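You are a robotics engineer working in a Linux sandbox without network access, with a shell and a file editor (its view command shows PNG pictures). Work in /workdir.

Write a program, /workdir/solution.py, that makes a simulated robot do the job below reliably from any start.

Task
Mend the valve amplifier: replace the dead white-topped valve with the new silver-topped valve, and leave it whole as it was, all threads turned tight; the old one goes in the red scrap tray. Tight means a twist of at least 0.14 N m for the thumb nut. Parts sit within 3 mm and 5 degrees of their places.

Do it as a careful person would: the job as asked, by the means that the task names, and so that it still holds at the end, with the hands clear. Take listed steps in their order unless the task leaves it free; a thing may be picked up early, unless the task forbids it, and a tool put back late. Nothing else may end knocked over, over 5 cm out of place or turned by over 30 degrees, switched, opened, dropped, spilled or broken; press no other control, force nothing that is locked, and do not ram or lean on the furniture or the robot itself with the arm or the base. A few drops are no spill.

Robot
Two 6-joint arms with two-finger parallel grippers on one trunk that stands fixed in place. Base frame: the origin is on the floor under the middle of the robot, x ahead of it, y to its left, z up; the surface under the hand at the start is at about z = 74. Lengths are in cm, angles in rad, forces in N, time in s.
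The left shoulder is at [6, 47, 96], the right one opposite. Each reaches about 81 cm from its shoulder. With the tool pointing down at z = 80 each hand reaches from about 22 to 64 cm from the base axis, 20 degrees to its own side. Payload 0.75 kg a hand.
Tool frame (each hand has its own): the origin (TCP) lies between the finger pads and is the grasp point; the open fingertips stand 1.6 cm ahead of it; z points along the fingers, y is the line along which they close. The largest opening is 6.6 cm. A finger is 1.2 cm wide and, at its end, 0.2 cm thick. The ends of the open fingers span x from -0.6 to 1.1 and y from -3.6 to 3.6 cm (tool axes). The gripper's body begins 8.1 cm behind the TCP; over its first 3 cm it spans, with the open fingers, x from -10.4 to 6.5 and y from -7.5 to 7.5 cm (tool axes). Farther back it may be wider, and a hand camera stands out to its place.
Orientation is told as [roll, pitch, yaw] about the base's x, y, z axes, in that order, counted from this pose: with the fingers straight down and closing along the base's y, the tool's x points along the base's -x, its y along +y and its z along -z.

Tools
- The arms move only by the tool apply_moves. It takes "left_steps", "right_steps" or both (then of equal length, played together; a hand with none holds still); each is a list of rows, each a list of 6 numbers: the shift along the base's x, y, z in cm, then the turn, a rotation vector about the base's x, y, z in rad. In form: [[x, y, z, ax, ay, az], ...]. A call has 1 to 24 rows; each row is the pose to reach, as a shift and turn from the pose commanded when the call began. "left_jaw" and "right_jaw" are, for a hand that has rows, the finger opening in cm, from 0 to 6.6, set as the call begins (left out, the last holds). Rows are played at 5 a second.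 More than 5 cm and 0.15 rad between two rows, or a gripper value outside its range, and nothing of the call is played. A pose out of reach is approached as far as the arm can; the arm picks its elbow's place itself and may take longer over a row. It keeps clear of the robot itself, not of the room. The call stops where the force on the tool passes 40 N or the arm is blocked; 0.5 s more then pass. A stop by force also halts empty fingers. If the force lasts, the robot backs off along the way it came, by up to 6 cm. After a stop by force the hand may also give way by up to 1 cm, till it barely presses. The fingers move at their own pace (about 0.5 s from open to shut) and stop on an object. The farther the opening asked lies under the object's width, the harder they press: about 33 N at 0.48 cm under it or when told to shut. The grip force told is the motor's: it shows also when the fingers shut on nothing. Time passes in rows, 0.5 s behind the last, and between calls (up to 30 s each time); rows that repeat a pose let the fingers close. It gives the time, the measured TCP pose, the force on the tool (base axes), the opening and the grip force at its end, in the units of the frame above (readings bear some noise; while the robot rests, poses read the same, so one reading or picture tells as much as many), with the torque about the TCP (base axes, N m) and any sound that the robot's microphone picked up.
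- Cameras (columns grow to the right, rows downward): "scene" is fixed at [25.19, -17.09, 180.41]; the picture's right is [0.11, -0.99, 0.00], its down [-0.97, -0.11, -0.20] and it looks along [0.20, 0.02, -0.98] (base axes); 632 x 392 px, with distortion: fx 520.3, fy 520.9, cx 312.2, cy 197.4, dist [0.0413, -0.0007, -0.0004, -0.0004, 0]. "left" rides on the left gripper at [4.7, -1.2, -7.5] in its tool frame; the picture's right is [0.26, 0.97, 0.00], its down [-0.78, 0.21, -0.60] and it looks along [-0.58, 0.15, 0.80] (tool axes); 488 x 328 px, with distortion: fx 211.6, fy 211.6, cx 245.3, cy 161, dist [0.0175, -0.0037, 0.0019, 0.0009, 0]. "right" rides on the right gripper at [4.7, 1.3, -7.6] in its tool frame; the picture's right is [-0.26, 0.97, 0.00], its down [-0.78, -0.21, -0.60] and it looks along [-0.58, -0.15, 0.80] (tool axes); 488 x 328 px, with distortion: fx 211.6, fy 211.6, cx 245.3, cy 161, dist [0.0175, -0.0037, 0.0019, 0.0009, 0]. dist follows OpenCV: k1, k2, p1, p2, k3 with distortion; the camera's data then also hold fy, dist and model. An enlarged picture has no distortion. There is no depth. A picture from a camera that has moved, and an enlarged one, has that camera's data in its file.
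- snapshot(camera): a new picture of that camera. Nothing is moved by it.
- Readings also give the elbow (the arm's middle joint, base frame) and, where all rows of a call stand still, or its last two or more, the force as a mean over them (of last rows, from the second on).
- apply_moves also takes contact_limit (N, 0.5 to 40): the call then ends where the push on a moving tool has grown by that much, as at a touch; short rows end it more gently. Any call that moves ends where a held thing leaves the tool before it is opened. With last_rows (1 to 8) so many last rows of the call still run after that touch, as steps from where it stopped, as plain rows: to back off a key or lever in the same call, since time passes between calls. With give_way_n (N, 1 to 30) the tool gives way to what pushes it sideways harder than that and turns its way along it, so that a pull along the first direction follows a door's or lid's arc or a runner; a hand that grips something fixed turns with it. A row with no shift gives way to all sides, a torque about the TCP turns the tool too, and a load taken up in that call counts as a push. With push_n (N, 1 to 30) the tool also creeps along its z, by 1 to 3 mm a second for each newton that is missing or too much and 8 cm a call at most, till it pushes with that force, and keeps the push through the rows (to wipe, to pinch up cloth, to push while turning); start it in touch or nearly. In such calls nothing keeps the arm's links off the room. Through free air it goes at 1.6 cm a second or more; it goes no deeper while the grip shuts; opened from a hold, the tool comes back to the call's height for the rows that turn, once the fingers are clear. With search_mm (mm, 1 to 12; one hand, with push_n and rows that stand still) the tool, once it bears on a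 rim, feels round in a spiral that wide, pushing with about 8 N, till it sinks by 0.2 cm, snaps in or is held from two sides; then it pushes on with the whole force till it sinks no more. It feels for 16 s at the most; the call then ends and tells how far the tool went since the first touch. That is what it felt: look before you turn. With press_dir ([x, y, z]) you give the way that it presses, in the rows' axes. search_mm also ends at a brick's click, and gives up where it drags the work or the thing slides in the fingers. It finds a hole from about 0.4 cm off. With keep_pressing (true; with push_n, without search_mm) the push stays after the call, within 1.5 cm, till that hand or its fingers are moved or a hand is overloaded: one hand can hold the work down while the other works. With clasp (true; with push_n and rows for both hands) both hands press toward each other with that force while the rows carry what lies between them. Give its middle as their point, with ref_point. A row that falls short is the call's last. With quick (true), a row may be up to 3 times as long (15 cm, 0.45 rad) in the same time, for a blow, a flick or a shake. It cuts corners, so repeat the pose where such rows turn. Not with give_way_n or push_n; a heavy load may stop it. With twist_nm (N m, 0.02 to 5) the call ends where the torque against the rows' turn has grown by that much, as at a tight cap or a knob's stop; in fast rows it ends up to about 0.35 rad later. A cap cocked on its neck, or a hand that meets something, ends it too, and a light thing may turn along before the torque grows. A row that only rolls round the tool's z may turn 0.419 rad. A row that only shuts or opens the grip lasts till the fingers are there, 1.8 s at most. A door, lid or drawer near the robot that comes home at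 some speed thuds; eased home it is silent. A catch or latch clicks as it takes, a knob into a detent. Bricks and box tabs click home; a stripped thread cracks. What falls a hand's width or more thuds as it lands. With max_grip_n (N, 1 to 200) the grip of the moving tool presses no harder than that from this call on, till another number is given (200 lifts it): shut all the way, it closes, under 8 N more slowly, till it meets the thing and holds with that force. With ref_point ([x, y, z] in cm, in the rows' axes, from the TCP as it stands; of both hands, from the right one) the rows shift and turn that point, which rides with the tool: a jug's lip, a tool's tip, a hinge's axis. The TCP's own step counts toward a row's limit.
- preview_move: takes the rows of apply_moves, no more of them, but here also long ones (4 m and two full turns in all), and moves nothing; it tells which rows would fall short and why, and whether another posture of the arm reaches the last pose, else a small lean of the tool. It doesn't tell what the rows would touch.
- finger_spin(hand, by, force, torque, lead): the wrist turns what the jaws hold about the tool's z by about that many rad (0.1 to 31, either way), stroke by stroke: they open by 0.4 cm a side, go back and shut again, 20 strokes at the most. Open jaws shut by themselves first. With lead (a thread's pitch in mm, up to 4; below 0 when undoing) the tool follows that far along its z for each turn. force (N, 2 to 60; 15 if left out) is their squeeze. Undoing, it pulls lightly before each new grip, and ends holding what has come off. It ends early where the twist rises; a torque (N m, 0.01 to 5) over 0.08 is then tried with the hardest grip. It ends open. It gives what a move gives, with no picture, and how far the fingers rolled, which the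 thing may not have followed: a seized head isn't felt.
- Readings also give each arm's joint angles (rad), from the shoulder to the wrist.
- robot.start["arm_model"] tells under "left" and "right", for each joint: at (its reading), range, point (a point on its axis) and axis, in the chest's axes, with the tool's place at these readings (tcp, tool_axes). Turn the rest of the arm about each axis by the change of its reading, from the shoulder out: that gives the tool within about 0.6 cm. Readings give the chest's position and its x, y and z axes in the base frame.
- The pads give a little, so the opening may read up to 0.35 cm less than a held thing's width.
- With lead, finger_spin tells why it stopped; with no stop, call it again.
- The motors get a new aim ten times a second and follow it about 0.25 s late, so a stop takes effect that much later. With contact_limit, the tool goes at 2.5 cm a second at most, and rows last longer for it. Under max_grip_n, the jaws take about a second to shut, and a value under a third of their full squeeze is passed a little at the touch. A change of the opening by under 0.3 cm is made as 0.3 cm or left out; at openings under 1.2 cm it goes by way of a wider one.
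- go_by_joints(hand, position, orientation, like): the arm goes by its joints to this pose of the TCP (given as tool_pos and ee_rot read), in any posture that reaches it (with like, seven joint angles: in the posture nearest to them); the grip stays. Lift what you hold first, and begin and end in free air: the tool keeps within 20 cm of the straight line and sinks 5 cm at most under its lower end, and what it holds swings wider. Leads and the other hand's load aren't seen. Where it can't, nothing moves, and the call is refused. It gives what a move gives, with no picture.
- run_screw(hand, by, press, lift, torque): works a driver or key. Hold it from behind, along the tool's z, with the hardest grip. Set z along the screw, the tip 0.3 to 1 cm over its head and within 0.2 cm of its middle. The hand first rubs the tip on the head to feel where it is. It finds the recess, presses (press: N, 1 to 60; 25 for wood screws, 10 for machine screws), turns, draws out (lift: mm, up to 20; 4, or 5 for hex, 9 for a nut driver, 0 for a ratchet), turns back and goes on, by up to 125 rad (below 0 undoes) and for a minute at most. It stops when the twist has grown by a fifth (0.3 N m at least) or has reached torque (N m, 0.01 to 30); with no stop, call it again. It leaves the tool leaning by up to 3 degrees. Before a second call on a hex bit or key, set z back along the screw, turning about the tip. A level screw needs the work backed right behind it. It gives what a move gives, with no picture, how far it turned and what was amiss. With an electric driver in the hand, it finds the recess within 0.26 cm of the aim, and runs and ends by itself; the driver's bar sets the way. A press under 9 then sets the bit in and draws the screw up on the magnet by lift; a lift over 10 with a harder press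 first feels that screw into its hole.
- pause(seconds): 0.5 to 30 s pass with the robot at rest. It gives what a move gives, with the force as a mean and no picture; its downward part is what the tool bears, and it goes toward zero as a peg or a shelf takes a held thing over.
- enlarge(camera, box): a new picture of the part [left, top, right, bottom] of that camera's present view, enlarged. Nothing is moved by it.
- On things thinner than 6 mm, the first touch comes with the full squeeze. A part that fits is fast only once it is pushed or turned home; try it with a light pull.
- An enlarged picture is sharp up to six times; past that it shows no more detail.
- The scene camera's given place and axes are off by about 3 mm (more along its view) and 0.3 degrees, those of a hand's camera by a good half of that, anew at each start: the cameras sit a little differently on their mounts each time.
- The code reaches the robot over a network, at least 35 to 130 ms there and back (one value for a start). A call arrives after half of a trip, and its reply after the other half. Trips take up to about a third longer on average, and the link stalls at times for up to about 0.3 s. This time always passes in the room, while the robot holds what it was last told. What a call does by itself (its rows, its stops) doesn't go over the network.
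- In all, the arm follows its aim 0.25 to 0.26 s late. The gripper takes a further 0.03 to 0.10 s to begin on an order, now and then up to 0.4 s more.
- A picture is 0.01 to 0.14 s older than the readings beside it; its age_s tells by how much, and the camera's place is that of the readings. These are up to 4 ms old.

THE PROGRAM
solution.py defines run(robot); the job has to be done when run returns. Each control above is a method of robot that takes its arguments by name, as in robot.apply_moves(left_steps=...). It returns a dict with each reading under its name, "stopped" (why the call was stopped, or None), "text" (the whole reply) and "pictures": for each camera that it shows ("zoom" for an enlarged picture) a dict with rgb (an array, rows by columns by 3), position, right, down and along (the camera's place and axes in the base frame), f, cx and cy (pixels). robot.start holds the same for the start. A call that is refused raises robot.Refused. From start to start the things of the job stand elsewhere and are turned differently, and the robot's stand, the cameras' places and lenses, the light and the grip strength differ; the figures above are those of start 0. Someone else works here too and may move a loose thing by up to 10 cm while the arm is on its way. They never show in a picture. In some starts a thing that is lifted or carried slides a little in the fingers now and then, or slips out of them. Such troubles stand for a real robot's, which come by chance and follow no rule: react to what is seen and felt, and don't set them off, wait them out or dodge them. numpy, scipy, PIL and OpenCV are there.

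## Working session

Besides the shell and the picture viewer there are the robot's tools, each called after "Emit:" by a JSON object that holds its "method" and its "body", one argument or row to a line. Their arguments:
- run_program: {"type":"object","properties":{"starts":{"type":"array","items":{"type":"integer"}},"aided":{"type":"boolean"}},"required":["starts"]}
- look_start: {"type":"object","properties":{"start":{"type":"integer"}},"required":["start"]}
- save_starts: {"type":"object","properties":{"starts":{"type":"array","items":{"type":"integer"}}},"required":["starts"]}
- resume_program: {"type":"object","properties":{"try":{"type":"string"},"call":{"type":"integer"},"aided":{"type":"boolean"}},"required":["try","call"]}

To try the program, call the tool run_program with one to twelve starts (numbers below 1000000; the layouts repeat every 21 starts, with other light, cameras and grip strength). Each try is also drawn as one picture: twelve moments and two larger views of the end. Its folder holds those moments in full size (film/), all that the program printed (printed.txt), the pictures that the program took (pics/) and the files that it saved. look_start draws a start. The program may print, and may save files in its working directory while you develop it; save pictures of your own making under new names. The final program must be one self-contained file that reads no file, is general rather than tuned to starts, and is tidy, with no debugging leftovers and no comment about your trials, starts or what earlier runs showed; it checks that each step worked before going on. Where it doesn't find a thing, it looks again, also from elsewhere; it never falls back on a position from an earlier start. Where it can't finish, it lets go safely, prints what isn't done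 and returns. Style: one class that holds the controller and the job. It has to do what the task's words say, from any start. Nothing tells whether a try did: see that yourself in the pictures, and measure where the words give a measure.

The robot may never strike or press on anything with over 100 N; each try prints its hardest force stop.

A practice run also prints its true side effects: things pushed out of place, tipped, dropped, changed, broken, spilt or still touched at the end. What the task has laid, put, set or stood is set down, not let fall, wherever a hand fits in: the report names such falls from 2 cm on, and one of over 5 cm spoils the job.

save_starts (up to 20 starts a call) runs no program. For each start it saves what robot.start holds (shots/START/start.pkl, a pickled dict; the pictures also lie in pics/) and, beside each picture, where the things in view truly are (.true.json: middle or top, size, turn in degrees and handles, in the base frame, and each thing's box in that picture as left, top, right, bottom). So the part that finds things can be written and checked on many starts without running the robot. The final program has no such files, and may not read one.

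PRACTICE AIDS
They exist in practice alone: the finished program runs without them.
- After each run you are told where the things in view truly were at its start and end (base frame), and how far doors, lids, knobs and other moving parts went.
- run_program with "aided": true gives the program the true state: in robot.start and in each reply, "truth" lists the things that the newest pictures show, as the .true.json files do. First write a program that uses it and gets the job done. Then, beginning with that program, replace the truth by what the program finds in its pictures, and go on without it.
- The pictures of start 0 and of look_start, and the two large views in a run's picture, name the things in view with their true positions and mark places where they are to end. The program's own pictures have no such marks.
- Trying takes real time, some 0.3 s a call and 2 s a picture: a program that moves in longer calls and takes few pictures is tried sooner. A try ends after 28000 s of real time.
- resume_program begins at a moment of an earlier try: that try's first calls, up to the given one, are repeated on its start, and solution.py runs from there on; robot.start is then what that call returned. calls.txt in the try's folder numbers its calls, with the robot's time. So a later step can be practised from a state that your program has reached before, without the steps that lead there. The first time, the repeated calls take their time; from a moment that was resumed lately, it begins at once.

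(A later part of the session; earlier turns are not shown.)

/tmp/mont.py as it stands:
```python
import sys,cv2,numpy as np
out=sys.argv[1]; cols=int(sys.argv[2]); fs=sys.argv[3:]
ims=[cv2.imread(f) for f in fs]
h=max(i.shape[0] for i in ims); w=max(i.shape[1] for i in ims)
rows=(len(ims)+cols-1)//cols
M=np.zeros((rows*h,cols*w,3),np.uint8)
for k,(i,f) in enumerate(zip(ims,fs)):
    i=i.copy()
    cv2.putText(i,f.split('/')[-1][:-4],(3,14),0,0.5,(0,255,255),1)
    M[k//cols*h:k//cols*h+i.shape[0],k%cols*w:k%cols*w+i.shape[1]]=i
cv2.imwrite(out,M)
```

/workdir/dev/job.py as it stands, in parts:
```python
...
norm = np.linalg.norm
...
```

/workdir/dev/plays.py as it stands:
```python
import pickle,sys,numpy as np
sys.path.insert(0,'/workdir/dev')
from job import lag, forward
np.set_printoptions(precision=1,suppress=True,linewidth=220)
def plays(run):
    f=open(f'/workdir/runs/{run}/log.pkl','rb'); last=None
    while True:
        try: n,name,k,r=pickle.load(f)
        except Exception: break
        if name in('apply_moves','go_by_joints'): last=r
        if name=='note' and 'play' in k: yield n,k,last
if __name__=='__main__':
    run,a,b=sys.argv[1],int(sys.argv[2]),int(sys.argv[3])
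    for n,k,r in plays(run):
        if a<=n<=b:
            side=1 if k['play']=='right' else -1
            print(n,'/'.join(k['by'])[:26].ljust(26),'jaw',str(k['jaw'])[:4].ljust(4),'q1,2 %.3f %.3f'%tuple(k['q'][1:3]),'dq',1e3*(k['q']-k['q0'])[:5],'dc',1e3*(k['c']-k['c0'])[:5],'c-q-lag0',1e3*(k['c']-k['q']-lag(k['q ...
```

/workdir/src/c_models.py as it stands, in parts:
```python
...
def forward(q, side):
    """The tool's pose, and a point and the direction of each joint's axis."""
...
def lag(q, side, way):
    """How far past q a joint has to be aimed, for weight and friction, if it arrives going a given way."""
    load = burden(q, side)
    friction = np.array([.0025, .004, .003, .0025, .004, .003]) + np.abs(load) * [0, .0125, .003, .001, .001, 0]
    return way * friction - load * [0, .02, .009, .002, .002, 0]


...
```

View /tmp/m.png

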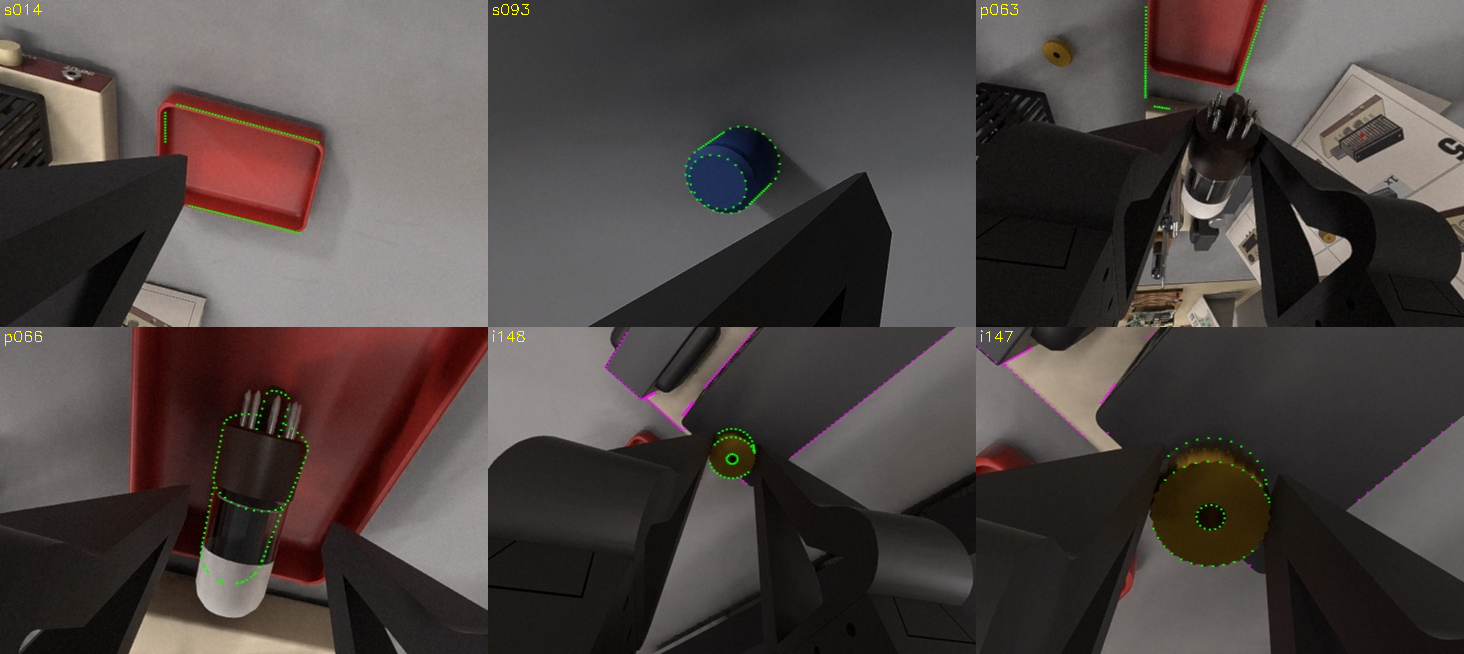

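```bash
cd /workdir && cat > /tmp/an.py <<'EOF'
import sys,glob,os; sys.path.insert(0,'/workdir/dev')
from plays import *
np.set_printoptions(precision=2,suppress=True,linewidth=220)
R=[]
for d in sorted(glob.glob('/workdir/runs/03[14]_*')):
    for n,k,r in plays(os.path.basename(d)):
        if k['by'][0]=='stroke':
            side=1 if k['play']=='right' else -1
            a,b=forward(k['q0'],side)[0][:3,3],forward(k['q'],side)[0][:3,3]
            u=a[:2]/np.linalg.norm(a[:2])
            eas=np.abs(k['c']-k['c0'])[:5].max()>1e-4
            R.append((k['q0'][2],k['jaw']==0,eas,b[2]-a[2],(b-a)[:2]@u,np.cross(u,(b-a)[:2]),(k['c']-k['q']-lag(k['q'],side,0))[2]))
R=np.array(R,float)
for lo,hi in ((0,.58),(.58,.66),(.66,1),(1,1.3),(1.3,2)):
  for closed in (0,1):
    for eas in (0,1):
        m=R[(R[:,0]>lo)&(R[:,0]<=hi)&(R[:,1]==closed)&(R[:,2]==eas)]
        if len(m): print(lo,hi,'closed' if closed else 'open  ','eased' if eas else 'same ',len(m),'mean',m[:,3:6].mean(0),'sd',m[:,3:6].std(0),'max dz %.2f %.2f'%(m[:,3].min(),m[:,3].max()),'elbow off %.0f +- %.0f'%(1e3*m[:,6].mean(),1e3*m[:,6].std()))
EOF
python3 /tmp/an.py 2>&1 | grep -v Deprec
```

```text
  R.append((k['q0'][2],k['jaw']==0,eas,b[2]-a[2],(b-a)[:2]@u,np.cross(u,(b-a)[:2]),(k['c']-k['q']-lag(k['q'],side,0))[2]))
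0 0.58 open   same  1 mean [-0.43  0.1   0.06] sd [0. 0. 0.] max dz -0.43 -0.43 elbow off 51 +- 0
0.58 0.66 open   same  152 mean [-0.    0.02  0.01] sd [0.24 0.09 0.07] max dz -0.66 0.57 elbow off -1 +- 8
0.58 0.66 open   eased 1 mean [-0.34  0.08 -0.  ] sd [0. 0. 0.] max dz -0.34 -0.34 elbow off 6 +- 0
0.58 0.66 closed same  82 mean [ 0.07 -0.01 -0.01] sd [0.15 0.05 0.07] max dz -0.28 0.71 elbow off -0 +- 6
0.58 0.66 closed eased 86 mean [0.06 0.01 0.05] sd [0.14 0.06 0.27] max dz -0.24 0.77 elbow off 1 +- 9
0.66 1 open   same  14 mean [ 0.11  0.06 -0.01] sd [0.17 0.1  0.06] max dz -0.21 0.50 elbow off 2 +- 5
0.66 1 closed same  6 mean [ 0.02 -0.03  0.03] sd [0.08 0.02 0.06] max dz -0.06 0.17 elbow off 0 +- 3
0.66 1 closed eased 8 mean [-0.05 -0.02  0.01] sd [0.11 0.03 0.07] max dz -0.28 0.06 elbow off 1 +- 4
1 1.3 open   same  119 mean [ 0.03  0.02 -0.01] sd [0.08 0.07 0.06] max dz -0.15 0.40 elbow off 1 +- 2
1 1.3 closed same  85 mean [ 0.03 -0.   -0.  ] sd [0.07 0.03 0.07] max dz -0.19 0.17 elbow off 1 +- 2
1 1.3 closed eased 45 mean [-0.01 -0.01  0.01] sd [0.08 0.04 0.07] max dz -0.29 0.16 elbow off -1 +- 2
1.3 2 open   same  59 mean [ 0.04  0.03 -0.01] sd [0.07 0.08 0.09] max dz -0.09 0.27 elbow off 1 +- 3
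1.3 2 closed same  39 mean [ 0.01 -0.    0.02] sd [0.06 0.04 0.09] max dz -0.10 0.15 elbow off 1 +- 3
1.3 2 closed eased 25 mean [ 0.   -0.01  0.03] sd [0.08 0.04 0.08] max dz -0.15 0.15 elbow off 0 +- 3
```

```bash
cd /workdir && python3 dev/plays.py 034_start65 505 511 | cut -c1-185; cat > /tmp/an.py <<'EOF'
import sys,glob,os; sys.path.insert(0,'/workdir/dev')
from plays import *
from job import burden
np.set_printoptions(precision=1,suppress=True,linewidth=220)
for d in sorted(glob.glob('/workdir/runs/034_*')):
    R=[]
    for n,k,r in plays(os.path.basename(d)):
        if k['by'][0]=='follow' and k['play']=='right' and k['q'][2]>.9 and k['q'][1]>.1 and abs(r['right_contact_force'][2])<9 and not r['stopped'] and k['held'] not in('cage',):
            res=k['c']-k['q']-lag(k['q'],1,k['way'])
            R.append(np.r_[res,k['way'],np.abs(k['q']-k['q0'])])
    R=np.array(R); out=[]
    for j in range(5):
        m=R[(R[:,12+j]>.006)]; w=m[:,6+j]; y=1e3*m[:,j]
        A=np.c_[np.ones(len(w)),w]; s=np.linalg.lstsq(A,y,rcond=None)[0]
        out.append('%5.1f %4.1f (%.1f)'%(s[0],s[1],(y-A@s).std()))
    print(d[-2:],len(R),' | '.join(out))
EOF
python3 /tmp/an.py; python3 /tmp/mont.py /tmp/m.png 2 runs/034_start65/p115.jpg runs/034_start65/p117.jpg shots/1/pics/000_scene.png runs/034_start69/film/11*.png
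```

```text
506 follow/travel/approach     jaw 6.6  q1,2 0.475 1.508 dq [ 325. -239.  539.   94. -445.] dc [ 324.5 -225.4  543.5  108.3 -453.4] c-q-lag0 [ -0.5 -10.2  32.5  15.5 -22. ] z 88.44
509 follow/glide/approach      jaw None q1,2 0.485 1.515 dq [-6. 10.  7. 12. -7.] dc [-7.9 39.7  7.   6.7 -6.4] c-q-lag0 [ -2.5  19.5  32.4  10.2 -21.4] z 87.68
510 follow/glide/approach      jaw None q1,2 0.511 1.545 dq [ -3.  26.  30.   9. -87.] dc [  0.   61.6  34.3   6.2 -95.1] c-q-lag0 [  0.6  55.2  36.6   7.3 -29.4] z 85.83
511 follow/glide/trim          jaw None q1,2 0.508 1.550 dq [ 2. -3.  5. -4. -5.] dc [ 5.1 -9.8 -3.4 -1.9 11.8] c-q-lag0 [  3.6  48.4  28.2   9.4 -12.7] z 85.85
64 125  -0.1 -1.0 (1.8) |  -1.3 -1.1 (3.0) |   1.4  0.4 (5.7) |   0.0  0.3 (3.1) |  -0.6 -0.4 (5.2)
65 116  -0.2 -1.8 (3.2) |   5.3 -0.7 (10.4) |   6.2  4.7 (12.2) |   4.1  0.8 (8.8) |  -6.1  1.4 (12.7)
67 55   0.2 -1.2 (3.0) |  -1.3 -1.0 (3.6) |   0.2  1.6 (7.1) |   1.7  0.1 (2.8) |   0.0 -0.0 (4.7)
68 98  -0.2 -0.7 (1.8) |  -1.3 -1.5 (2.6) |   0.3  1.5 (4.2) |   0.8 -1.4 (2.9) |   0.5  0.3 (3.9)
69 54   0.2 -1.5 (2.1) |   0.3 -2.2 (3.0) |  -1.4  0.5 (4.5) |   0.9  1.2 (3.5) |   1.5 -0.0 (3.9)
70 156   0.5 -1.9 (2.9) |  -1.2 -1.1 (3.8) |   2.8  1.9 (7.0) |   0.5 -0.4 (3.5) |  -2.0 -0.8 (5.4)
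71 142   0.7 -1.6 (3.2) |  -0.2 -0.5 (3.8) |  -1.4  1.2 (7.4) |   0.2 -1.5 (3.6) |   0.4 -0.2 (4.8)
72 90   0.4 -0.6 (2.2) |  -0.3 -0.7 (3.9) |  -1.9  1.3 (7.0) |   0.3 -0.1 (3.4) |   1.7  0.1 (4.9)
73 126   0.8 -0.6 (2.4) |  -1.8 -0.7 (3.6) |   1.3  1.9 (5.7) |   0.3 -0.1 (3.7) |  -0.0  0.1 (4.5)
74 163   0.3 -0.9 (2.3) |  -0.8 -1.1 (2.9) |   0.1  1.3 (4.7) |  -0.2 -0.5 (3.3) |   0.2 -0.9 (4.1)
78 137   0.7 -1.6 (2.1) |   0.7 -1.4 (3.5) |  -2.5 -0.4 (6.4) |   2.3  0.5 (3.2) |   0.5 -0.9 (4.7)
82 131  -1.2 -1.0 (2.6) |   0.2 -1.5 (3.2) |  -0.0 -0.5 (5.4) |   0.8 -1.2 (3.7) |  -0.5  0.5 (4.8)
```

View /tmp/m.png

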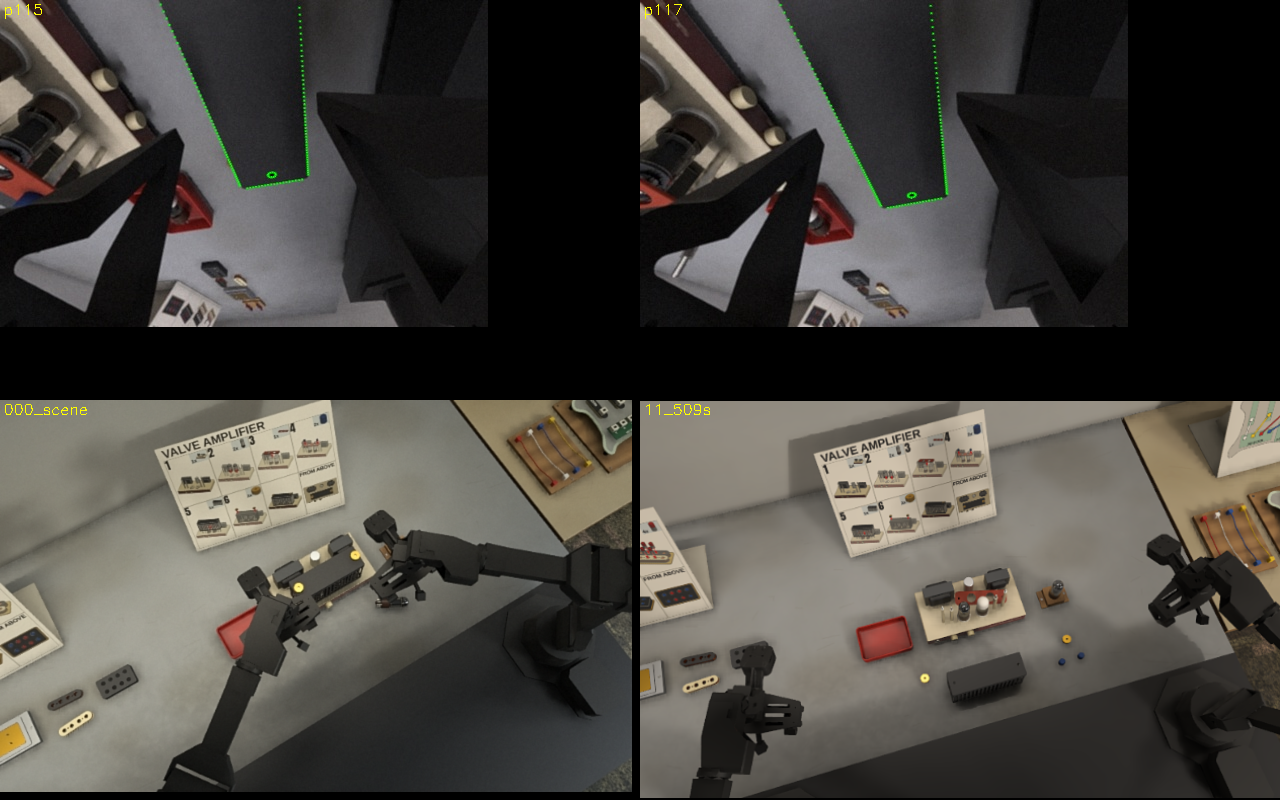

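```bash
cd /workdir && wc -l src/* dev/* && cat src/a_*.py src/b_*.py src/c_*.py
```

```text
     94 src/a_geometry.py
    127 src/b_shapes.py
    179 src/c_models.py
    211 src/d_vision.py
    261 src/e_control.py
    172 src/f_sensing.py
    177 src/g_handling.py
    266 src/h_job.py
      0 dev/P.json
      0 dev/__pycache__
      3 dev/around.sh
      3 dev/brief.sh
      4 dev/build.sh
     33 dev/bundle.py
      8 dev/calls.py
    126 dev/ctl.py
   1620 dev/devjob.py
      6 dev/ed.py
    133 dev/harness.py
   1487 dev/job.py
     44 dev/kin.py
     23 dev/log.py
     23 dev/mock.py
     49 dev/model.py
     17 dev/plays.py
     17 dev/plot.py
      4 dev/sum.sh
     50 dev/tools.py
    198 dev/vis.py
   5335 totalwc: dev/__pycache__: Is a directory
```

```bash
cd /workdir && cat src/d_*.py
```

```text
# ------------------------------------------------------------------------------------------------ vision
# A view is an undistorted picture with its focal length f, its centre c, its colour cast and the camera's
# pose T. Screens are pairs of a shape and its pose that may hide what is looked for.

def camera_pose(picture):
    axes = np.c_[picture['right'], picture['down'], picture['along']]
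    return pose(picture['position'], Rotation.from_matrix(axes).as_matrix())


def make_view(picture, T, cast):
    return Record(image=cv2.GaussianBlur(picture['rgb'].astype(np.float32), (0, 0), .7), f=picture['f'],
                  c=np.array([picture['cx'], picture['cy']]), T=T, cast=cast, maps={})


def project(view, points):
    return points[..., :2] / np.maximum(points[..., 2:], .5) * view.f + view.c


def in_sight(view, points, screens, margin=3):
    """Which points lie within the picture and behind no screen."""
    ahead = moved(inv(view.T), points)
    pixels = project(view, ahead)
    inside = (pixels > margin) & (pixels < np.array(view.image.shape[1::-1]) - 1 - margin)
    seen = (ahead[:, 2] > 1) & inside.all(1)
    for body, T in screens:
        seen[seen] = ~hidden(body, moved(inv(T), points[seen]), moved(inv(T), view.T[:3, 3]), .02)
    return seen


def outline(body, T, view, screens=(), margin=3):
    """The edge samples of a shape that a view should show, with their pixels, normals and weights."""
    M = inv(view.T) @ T
    eye, E = inv(M)[:3, 3], body.edges
    point, tangent, first, second, radius = E[:, :3], E[:, 3:6], E[:, 6:9], E[:, 9:12], E[:, 12:13]
    sight, middle = unit(point - eye), unit(first + second)
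    a, b, along = (first * sight).sum(1), (second * sight).sum(1), (tangent * sight).sum(1)
    side = ~first.any(1)
    rim, fold = side | (a * b < 0), (a < -.08) & (b < -.08) & (E[:, 13] > 0)
    out = unit(np.cross(tangent, sight))
    out *= np.where(side | ((out * middle).sum(1) > 0), 1, -1)[:, None]
    sine = np.clip(radius / norm(np.cross(point - eye, tangent), axis=1, keepdims=True), -.9, .9)
    out = out * np.sqrt(1 - sine ** 2) - sine * unit(sight - tangent * along[:, None])
    point = point + radius * np.where(rim[:, None], out, middle)
    keep = np.flatnonzero((rim | fold) & (np.abs(along) < .97))
    keep = keep[in_sight(view, moved(T, point[keep]), screens, margin)]
    keep = keep[~hidden(body, point[keep], eye, -.03, E[keep, 15])]
    ahead = moved(M, point[keep])
    pixels = project(view, ahead)
    run = (project(view, ahead + .01 * tangent[keep] @ M[:3, :3].T) - pixels) / .01
    return Record(points=point[keep], pixels=pixels, normals=unit(run) @ [[0, 1], [-1, 0]],
                  weights=np.minimum(1, (norm(run, axis=1) * E[keep, 14] / 3) ** 2))


def crossings(view, edge, reach):
    """Where the three clearest edges cross each sample's normal, and how clear they are."""
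    steps = np.arange(-reach - 2, reach + 3.)
    across = edge.normals[:, None, None] * steps[:, None]
    along = (edge.normals @ [[0, 1], [-1, 0]])[:, None, None] * np.array([-2, 0, 2])[:, None, None]
    pixels = (edge.pixels[:, None, None] + across + along).astype(np.float32).reshape(len(across), -1, 2)
    profile = cv2.remap(view.image, pixels, None, cv2.INTER_LINEAR, borderMode=cv2.BORDER_REPLICATE)
    profile = profile.reshape(len(across), 3, -1, 3).mean(1)
    slope = norm(profile[:, 2:] - profile[:, :-2], axis=2)
    a, b, c = slope[:, :-2], slope[:, 1:-1], slope[:, 2:]
    power = np.where((b >= a) & (b > c), b / (10 + .06 * norm(profile[:, 2:-2], axis=2)), 0)
    place = steps[2:-2] + np.clip(.5 * (a - c) / np.minimum(a - 2 * b + c, -1e-6), -.5, .5)
    best = np.argsort(-power, axis=1)[:, :3]
    power = np.take_along_axis(power, best, 1)
    return np.take_along_axis(place, best, 1), np.where(power > .35, power ** 2 / (1 + power ** 2), 0)


def fit(body, guess, cov, views, screens=(), about=np.zeros(3), reaches=(6, 3), start=None):
    """Pull a shape onto the edges of some views. The score is the share of its outline that is found."""
    T, prior = guess if start is None else start, np.linalg.inv(cov)
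    for reach in reaches:
        rows = []
        for view in views:
            edge, M = outline(body, T, view, screens), inv(view.T) @ T
            if len(edge.points):
                ahead = moved(M, edge.points)
                pull = np.c_[edge.normals, -(edge.normals * ahead[:, :2]).sum(1) / ahead[:, 2]]
                pull = pull * (view.f / ahead[:, 2:]) @ M[:3, :3]
                rows.append((np.c_[pull, np.cross(edge.points - about, pull)], edge.weights[:, None],
                             *crossings(view, edge, reach)))
        if not rows:
            return Record(T=T, cov=cov, score=0, support=0, surprise=0)
        J, weights, place, power = map(np.vstack, zip(*rows))
        strayed, step = offset(T, guess, about), np.zeros(6)
        for blur in np.geomspace(reach * .6, max(.6, reach * .15), 8):
            match = power * np.exp(-.5 * ((place - (J @ step)[:, None]) / blur) ** 2)
            match *= weights / (match.sum(1, keepdims=True) + .08) / (4 * max(blur, 1) ** 2)
            information = J.T @ (J * match.sum(1, keepdims=True)) + prior
            step = np.linalg.solve(information, J.T @ (match * place).sum(1) - prior @ strayed)
        T = nudged(T, step, about)
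    found = (weights * power * np.exp(-.5 * ((place - (J @ step)[:, None]) / 1.2) ** 2)).max(1).sum()
    strayed = offset(T, guess, about)
    return Record(T=T, cov=np.linalg.inv(information), score=found / (weights.sum() + 2), support=weights.sum(),
                  surprise=np.sqrt(strayed @ prior @ strayed))


def edge_maps(view, blur):
    """For twelve directions, how much nearer each pixel is to such an edge than its surroundings are."""
    if blur not in view.maps:
        image = cv2.GaussianBlur(view.image, (0, 0), .8)
        gx, gy = cv2.Sobel(image, cv2.CV_32F, 1, 0) / 4, cv2.Sobel(image, cv2.CV_32F, 0, 1) / 4
        xx, xy, yy = (gx * gx).sum(2), (gx * gy).sum(2), (gy * gy).sum(2)
        power = (xx + yy) / (8 + .05 * norm(image, axis=2)) ** 2
        angle, maps = .5 * np.arctan2(2 * xy, xx - yy), []
        for k in range(12):
            near = (power / (1 + power) * np.cos(angle - k * np.pi / 12) ** 24).astype(np.float32)
            near = cv2.GaussianBlur(cv2.dilate(near, np.ones((blur | 1, blur | 1), np.uint8)), (0, 0), blur * .6)
            maps.append(np.pad(near - .7 * cv2.GaussianBlur(near, (0, 0), blur * 2.5), 1))
        view.maps[blur] = np.array(maps)
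    return view.maps[blur]


def rate(view, edge, T, steps, about, blur):
    """How well an outline, nudged by each of many steps, lies on the view's edges."""
    pick = np.linspace(0, len(edge.points) - 1, min(200, len(edge.points))).astype(int)
    M, (height, width) = inv(view.T) @ T, view.image.shape[:2]
    turns = (M[:3, :3] @ Rotation.from_rotvec(steps[:, 3:]).as_matrix()).transpose(0, 2, 1)
    pixels = project(view, (edge.points[pick] - about) @ turns + moved(M, about + steps[:, :3])[:, None]) + 1.5
    angle = np.arctan2(edge.normals[pick, 1], edge.normals[pick, 0]) + (steps[:, 3:] @ M[2, :3])[:, None]
    values = edge_maps(view, blur)[np.round(angle * 12 / np.pi).astype(int) % 12,
                                   np.clip(pixels[..., 1], 0, height + 1).astype(int),
                                   np.clip(pixels[..., 0], 0, width + 1).astype(int)]
    return values @ edge.weights[pick] / (edge.weights[pick].sum() + 2)


def match(body, guess, cov, view, screens=(), about=np.zeros(3), tries=1200):
    """Like fit, but from the best of many poses drawn round the guess, so as not to stick on a wrong edge."""
    edge, starts = outline(body, guess, view, screens, margin=-30), [guess]
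    if len(edge.points) >= 12:
        spread, random = np.linalg.cholesky(cov).T, np.random.default_rng(0)
        draws = random.normal(size=(tries, 6)) * 1.3
        for blur, stride in zip((7, 7, 4, 4, 2, 2), .35 * .7 ** np.arange(6)):
            merit = rate(view, edge, guess, draws @ spread, about, blur) - .004 * (draws ** 2).sum(1)
            best = draws[np.argsort(-merit)[:50]]
            jitter = random.normal(size=(300, 6)) * random.uniform(.2, 1, (300, 1)) * stride
            draws = np.vstack([best, np.repeat(best, 6, axis=0) + jitter])
        starts += [nudged(guess, draw @ spread, about) for draw in best[[0, 10, 40]]]
    fits = [fit(body, guess, cov * 4, [view], screens, about, (5, 3), start) for start in starts]
    return max(fits, key=lambda found: found.score - .005 * found.surprise ** 2)


def chroma(rgb):
    """The logarithms of red and blue over green."""
    logs = np.log(rgb + 10.)
    return logs[..., ::2] - logs[..., 1:2]


def colour_cast(rgb):
    """The chroma of a picture that shows mostly the grey table and the black fingers."""
    pixels = rgb.reshape(-1, 3)
    return np.median(chroma(pixels[pixels.sum(1) > pixels.sum(1).mean()]), axis=0)


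def colours(view, points):
    pixels = np.round(project(view, moved(inv(view.T), points))).astype(int)
    return view.image[pixels[:, 1], pixels[:, 0]]


def tint(view, points, colour):
    """How much of a colour, or of darkness, a view shows at some points: up to 1, below 0 if far too much."""
    rgb = colours(view, points)
    if colour is None:
        return np.clip(1.6 - 2 * rgb.sum(1) / np.percentile(view.image[::4, ::4].sum(2), 70), 0, 1)
    colour = np.array(colour) / np.dot(colour, colour)
    along, across = ((chroma(rgb) - view.cast) @ np.c_[colour, colour @ [[0, 1], [-1, 0]]]).T
    return np.clip(along, 0, 1) * np.exp(-(across / (.35 * np.maximum(along, .6))) ** 2) - 2 * np.clip(along - 2.3, 0, 1)


def doubt(T, shifts, turns):
    """A covariance for a part at T, in its own axes, from spreads along and about the outer axes."""
    axes = np.kron(np.eye(2), T[:3, :3])
    return axes.T @ np.diag(np.r_[shifts, turns] ** 2) @ axes


def settled(T, sort):
    """The nearest pose in which a thing rests on the table."""
    R = T[:3, :3] @ sort.rest[:3, :3].T
    flat = turned(np.arctan2(R[1, 0] - R[0, 1], R[0, 0] + R[1, 1])) @ sort.rest
    return shifted(flat, (moved(T, sort.middle) - moved(flat, sort.middle)) * [1, 1, 0])


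def patches(sort, view, screens, centre, radius):
    """Where, within a square on the table, a view shows a thing's colour; the clearest first."""
    step = max(.3, sort.size / 4)
    grid = square(radius, step) + [centre[0], centre[1], sort.level]
    seen, heat = in_sight(view, grid, screens), np.zeros(len(grid), np.float32)
    heat[seen] = tint(view, grid[seen], sort.colour)
    heat = cv2.GaussianBlur(heat.reshape(round(len(grid) ** .5), -1), (0, 0), .6 * sort.size / step)
    peaks = np.flatnonzero((heat == cv2.dilate(heat, np.ones((9, 9), np.uint8))) & (heat > .2))
    return grid[peaks[np.argsort(-heat.flat[peaks])]]


def recognise(sort, view, screens, patch, slack=1):
    """The best fit of a thing that rests on the table at a patch; slack widens its height and tilt."""
    offsets, rated = square(max(1.2 * sort.size, .6 * sort.span), .15 * sort.size), []
    blur = int(np.clip(.2 * sort.size * view.f / norm(view.T[:3, 3] - patch), 2, 7))
    for yaw in np.arange(0, 2 * np.pi / sort.folds, np.pi / 18) if sort.folds else [0]:
        T = pose(patch * [1, 1, 0]) @ turned(yaw) @ sort.rest
        edge = outline(sort.shape, T, view, screens)
        if len(edge.points) >= 12:
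            merit = rate(view, edge, T, np.c_[offsets @ T[:3, :3], 0 * offsets], np.zeros(3), blur)
            rated.append((merit.max(), shifted(T, offsets[merit.argmax()])))
    spreads = [.2 * sort.size, .2 * sort.size, .2 * slack], [.006 * slack, .006 * slack, .08 if sort.folds else .001]
    fits = [match(sort.shape, T, doubt(T, *spreads), view, screens, sort.middle, tries=600)
            for _, T in sorted(rated, key=lambda item: -item[0])[:4]]
    return max(fits, key=lambda found: found.score, default=Record(score=0, support=0))
```

```bash
cd /workdir && cat src/e_*.py
```

```text
# ------------------------------------------------------------------------------------------------- robot
# A Kalman filter holds, for each arm, its joints' zero errors, their bending under weight, its shoulder's
# place and what is left over in the present posture, and last the amplifier's place and heading.

TABLE, NEAR_X, FAR_X = 74 * EZ, 24, 63
ARM_DOUBT = np.array([.012, .025, .03, .03, .04, .03, 0, .015, .015, .02, .03, 0, .4, .4, .3])
POSTURE_DOUBT = np.array([.003, .004, .005, .008, .008, .01])
COMPLIANCE = np.array([0, 3e-5, 3e-5, 0, 0, 0])
ROLL, HOVER, NUT_GRIP = np.eye(6)[5], .6, grip_pose(NUT.hold, 0)
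STROKE, THREAD, LEAD, TIGHT = 2.88, 38., .0127, .14


class Trouble(Exception):
    """A step did not go as it should."""


class Mender:
    def __init__(self, robot):
        self.robot, self.now = robot, robot.start
        self.state = np.zeros(46)
        self.cov = np.diag(np.r_[ARM_DOUBT, POSTURE_DOUBT, ARM_DOUBT, POSTURE_DOUBT, np.zeros(4)] ** 2)
        self.right, self.left = self.new_hand('right', 1), self.new_hand('left', -1)
        self.hands = self.right, self.left
        self.things, self.dead = {}, None
        self.add('cage', CAGE, pose(DECK_Z * EZ))
        self.add('retainer', RETAINER, pose(RETAINER_Z * EZ))
        for name, side in ('right', -1), ('left', 1):
            self.add(name + ' nut', NUT, pose([0, side * NUT_Y, NUT_Z]))
            self.add(name + ' cap', CAP, pose([0, side * CAP_Y, CAP_Z]))
            self.add(name + ' valve', VALVE, pose([0, side * VALVE_Y, SOCKET_Z]))
        for name, sort in ('block', BLOCK), ('tray', TRAY), ('new valve', VALVE):
            self.add(name, sort)

    def add(self, name, sort, seat=None):
        """A thing has a pose T, which is None while it is held or missing; then last tells where it was.

        Of a nut, screwed tells by what angle it is on its thread.
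        """
        self.things[name] = Record(name=name, sort=sort, seat=seat, T=seat, fitted=seat is not None, last=None,
                                   screwed=THREAD)

    def new_hand(self, name, side):
        picture = self.now['pictures'][name]
        read = pose(self.now[name + '_tool_pos'],
                    Rotation.from_euler('xyz', self.now[name + '_ee_rot']).as_matrix() @ DOWN)
        return Record(name=name, side=side, slot=0 if side > 0 else 21,
                      shoulder=SHOULDER * [1, side, 1] + self.now['chest position'],
                      mount=inv(read) @ camera_pose(picture), f=picture['f'], cast=colour_cast(picture['rgb']),
                      c=np.array([picture['cx'], picture['cy']]), size=np.array(picture['rgb'].shape[1::-1]),
                      command=None, way=np.zeros(6), adrift=True, held=None, taken=None, grip=None)

    # ------------------------------------------------------------------------------- where the hands are

    def joints(self, hand):
        return np.delete(self.now[hand.name + '_joint angles'], 2)

    def width(self, hand):
        return self.now[hand.name + '_grip_width']

    def bench(self, state=None):
        """The bench frame in the robot's base frame."""
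        state = self.state if state is None else state
        return pose(TABLE + state[42:45]) @ turned(state[45])

    def errors(self, hand, q, state):
        """An arm's shoulder in the bench frame, and how far its joints truly are from their readings q."""
        own = state[hand.slot:hand.slot + 21]
        return (inv(self.bench(state)) @ pose(hand.shoulder + own[12:15]),
                own[:6] + own[6:12] * burden(q, hand.side) + own[15:])

    def where(self, hand, q=None, state=None):
        """The tool's true pose in the bench frame."""
        q = self.joints(hand) if q is None else q
        shoulder, bend = self.errors(hand, q, self.state if state is None else state)
        return shoulder @ forward(q + bend, hand.side)[0]

    def solve(self, hand, goal):
        """The joint readings with which the tool is truly at goal."""
        q = self.joints(hand)
        for _ in range(3):
            shoulder, bend = self.errors(hand, q, self.state)
            q = inverse(inv(shoulder) @ goal, hand.side, LOWEST[2] + .02 + bend[2]) - bend
        return q

    def forget_posture(self, hand, turn):
        """Let the errors that belong to one posture fade, after the joints have turned so far."""
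        keep, fresh, span = np.ones(46), np.zeros(46), slice(hand.slot + 15, hand.slot + 21)
        keep[span], fresh[span] = np.exp(-turn / .5), POSTURE_DOUBT ** 2
        self.state = self.state * keep
        self.cov = self.cov * np.outer(keep, keep) + np.diag(fresh * (1 - keep ** 2))

    # -------------------------------------------------------------------------------------------- moving

    def act(self, control, **arguments):
        before = [self.joints(hand) for hand in self.hands]
        self.now = getattr(self.robot, control)(**arguments)
        for hand, q in zip(self.hands, before):
            self.forget_posture(hand, norm(self.joints(hand) - q))

    def eased(self, hand):
        """The command with which an arm stays as it is; aimed past its friction, it would creep on."""
        if not (hand.adrift or hand.way.any()):
            return hand.command
        q, hand.way = self.joints(hand), np.zeros(6)
        return q + lag(q, hand.side, 0)

    def anchor(self, hand):
        """Command the pose that a hand is in, so that later rows count from a known command."""
        command = self.eased(hand)
        T = forward(command, hand.side)[0]
        self.act('go_by_joints', hand=hand.name, position=list(T[:3, 3] + hand.shoulder),
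                 orientation=list(Rotation.from_matrix(T[:3, :3] @ DOWN).as_euler('xyz')),
                 like=list(np.insert(command, 2, 0)))
        hand.command, hand.adrift = command, False

    def play(self, hand, commands, jaw=None):
        """Send joint commands as rows, split where they are too long."""
        rows, last = [], hand.command
        for command in commands:
            step = gap(forward(command, hand.side)[0], forward(last, hand.side)[0])
            rolls_only = np.allclose(command[:5], last[:5])
            parts = abs(command[5] - last[5]) / .4 if rolls_only else max(norm(step[:3]) / 4.5, norm(step[3:]) / .135)
            rows += list(np.linspace(last, command, int(parts) + 2)[1:])
            last = command
        options = {} if jaw is None else {hand.name + '_jaw': jaw}
        for first in range(0, len(rows), 24):
            batch, origin = rows[first:first + 24], forward(hand.command, hand.side)[0]
            options[hand.name + '_steps'] = [list(gap(forward(row, hand.side)[0], origin)) for row in batch]
            self.act('apply_moves', **options)
            hand.command = batch[-1]
            if self.now['stopped'] or 'out of reach' in self.now['text']:
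                hand.command, hand.way, hand.adrift = self.joints(hand), np.zeros(6), True
                if self.now['stopped'] or np.abs(hand.command - batch[-1]).max() > .1:
                    raise Trouble(f'the {hand.name} arm was stopped ({self.now["stopped"] or "out of reach"})')

    def follow(self, hand, path, jaw=None):
        """Take the joints along a path of readings, allowing for weight and friction."""
        commands, last = [], self.joints(hand)
        for q in path:
            moving = np.abs(q - last) > .0012
            hand.way, last = np.where(moving, np.sign(q - last), hand.way), np.where(moving, q, last)
            commands.append(q + lag(q, hand.side, hand.way))
        self.play(hand, commands, jaw)

    def inch(self, hand, change, rows=2):
        """Turn some joints a little, while friction keeps the others exactly where they are."""
        q, moving = self.joints(hand), np.abs(change) > .0008
        way = np.where(moving, np.sign(change), hand.way)
        command = hand.command + lag(q, hand.side, way) - lag(q, hand.side, hand.way)
        hand.way = way
        self.play(hand, np.linspace(command, command + change * moving, rows + 1)[1:])

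    def straight(self, hand, start, goal, pace):
        step = gap(goal, start)
        count = int(max(norm(step[:3]) / pace, norm(step[3:]) / min(.11, .06 * pace))) + 1
        return [self.solve(hand, shifted(start, step * (k + 1) / count)) for k in range(count)]

    def glide(self, hand, goal, pace=1.):
        """Move in a straight line, by pace cm a row."""
        path = self.straight(hand, self.where(hand), goal, pace)
        if not (within_range(path, .07) and np.abs(np.diff([self.joints(hand)] + path, axis=0)).max() < 1):
            raise Trouble(f'the {hand.name} arm cannot go straight there')
        self.follow(hand, path)

    def rise(self, hand, height, pace=1.5):
        self.glide(hand, shifted(self.where(hand), height * EZ), pace)

    def set_jaw(self, hand, opening):
        self.play(hand, [self.eased(hand)] * 2, jaw=opening)

    def roll(self, hand, angle):
        """Turn the last joint by an angle."""
        self.play(hand, [hand.command + ROLL * angle])

    # ------------------------------------------------------------------------------------------ planning

    def scene(self, without=None):
        """The shape of all that is known to stand on the bench."""
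        return shape(CHASSIS + [piece for thing in self.things.values() if thing.T is not None and thing is not without
                                for piece in placed(thing.sort.shape.pieces, thing.T)])

    def other_hand(self, hand):
        other = self.left if hand is self.right else self.right
        body = [solid(*corners)[0] for corners in HAND_BOXES]
        return placed(finger_solids(self.width(other)) + body, self.where(other))

    def clearance(self, points, T, scene):
        """The room to spare round some points of a hand at T."""
        spots, room = moved(T, points[:, :3]), points[:, 3]
        return min((distance(scene, spots) - room).min(), (spots[:, 2] - room).min() + .3)

    def travel(self, hand, goal, jaw=None):
        """Go to a pose by the joints, over whatever stands in between."""
        if hand.adrift:
            self.anchor(hand)
        jaw = None if hand.held else jaw
        here, points = self.where(hand), hand_points(max(self.width(hand), jaw or 0))
        scene = shape(self.scene().pieces + self.other_hand(hand))
        if hand.held:
            load = hand.held.sort.points
            points = np.vstack([points, np.c_[moved(hand.grip, load[:, :3]), load[:, 3]]])
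        for level in range(0, 36, 2):
            up, over = (shifted(T, max(0, level - T[2, 3]) * EZ) for T in (here, goal))
            lift = self.straight(hand, here, up, 2.5) if level > here[2, 3] else []
            drop = self.straight(hand, over, goal, 2) if level > goal[2, 3] else []
            first, last = (lift or [self.joints(hand)])[-1], self.solve(hand, over)
            count = int(max(norm(over[:3, 3] - up[:3, 3]) / 3, np.abs(last - first).max() / .12)) + 2
            swing = list(np.linspace(first, last, count))
            if within_range(lift + swing + drop, .07) and all(
                    self.clearance(points, self.where(hand, q), scene) > 1.4 for q in swing):
                return self.follow(hand, lift + swing[not lift:] + swing[-1:] * bool(drop) + drop, jaw=jaw)
        raise Trouble(f'the {hand.name} arm has no free way')

    def effort(self, hand, T, opening, scene, lift=0., askew=.02):
        """How awkward it is to work at T and to go straight up from there; infinite if it cannot be done."""
        path = [self.solve(hand, shifted(T, height * EZ)) for height in (0, lift, lift + 4)]
        if not within_range(path) or np.abs(path[2] - path[0]).max() > 1:
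            return np.inf
        poses, points = [self.where(hand, q) for q in path], hand_points(opening)
        leaning = max(norm(gap(P, T)[3:]) for P in poses[:2])
        room = -1 if leaning > askew else min(self.clearance(points, P, scene) for P in poses)
        beyond = max(0, moved(self.bench() @ T, HAND_BODY)[:, 0].max() - FAR_X)
        cramped = max(0, .8 - room) + 4 * max(0, path[0][2] - 2.3) + .1 * abs(path[0][5])
        return np.inf if room < 0 else 20 * leaning + cramped + .3 * beyond

    def plan(self, thing, grips, goals, hands):
        """The easiest hand, grip and goal for a thing, of grips and goals given with their own costs."""
        sort, scene, best = thing.sort, self.scene(without=thing), Record(cost=np.inf)

        def effort(hand, T, grip):
            return self.effort(hand, T @ grip, sort.opening, scene, sort.guided * (T[2, 3] > 2), sort.askew)

        takes = [(0, hand, inv(hand.grip)) for hand in self.hands if hand.held is thing] or [
            (cost + effort(hand, thing.T, grip) + 3 * (hand is self.left), hand, grip)
            for hand in hands for cost, grip in grips]
        for so_far, hand, grip in sorted(takes, key=lambda take: take[0]):
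            for cost, goal in goals:
                if so_far + cost < best.cost - .1:
                    cost += so_far + effort(hand, goal, grip)
                    if cost < best.cost:
                        best = Record(cost=cost, hand=hand, grip=grip, goal=goal)
        return best

    def parking(self, thing, spot, yaws=None):
        """Free places on the table for a thing, each with a cost for lying off a spot or its mirror image."""
        sort, scene, places = thing.sort, self.scene(without=thing), []
        yaws = headings(1 if sort.folds else 8) if yaws is None else yaws
        for step, side, yaw in product(sorted(square(8, 4), key=norm), (1, -1), yaws):
            T = pose(([*spot, 0] + step) * [1, side, 1]) @ turned(yaw) @ sort.rest
            points = moved(T, sort.points[:, :3])
            if distance(scene, points).min() > 3 and moved(self.bench(), points)[:, 0].min() > NEAR_X:
                places.append((.3 * norm(step) + (side < 0), T))
        return places

    def in_front(self, x, y, z, yaw=0., lean=0.):
        """A pose of the tool given in the robot's base frame, leaning the way that its camera looks."""
        return inv(self.bench()) @ pose([x, y, z]) @ grip_pose(0, yaw, -lean)

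    def stand_by(self, hand):
        self.travel(hand, self.in_front(27, -40 * hand.side, 104, .3 * hand.side), jaw=6.6)
```

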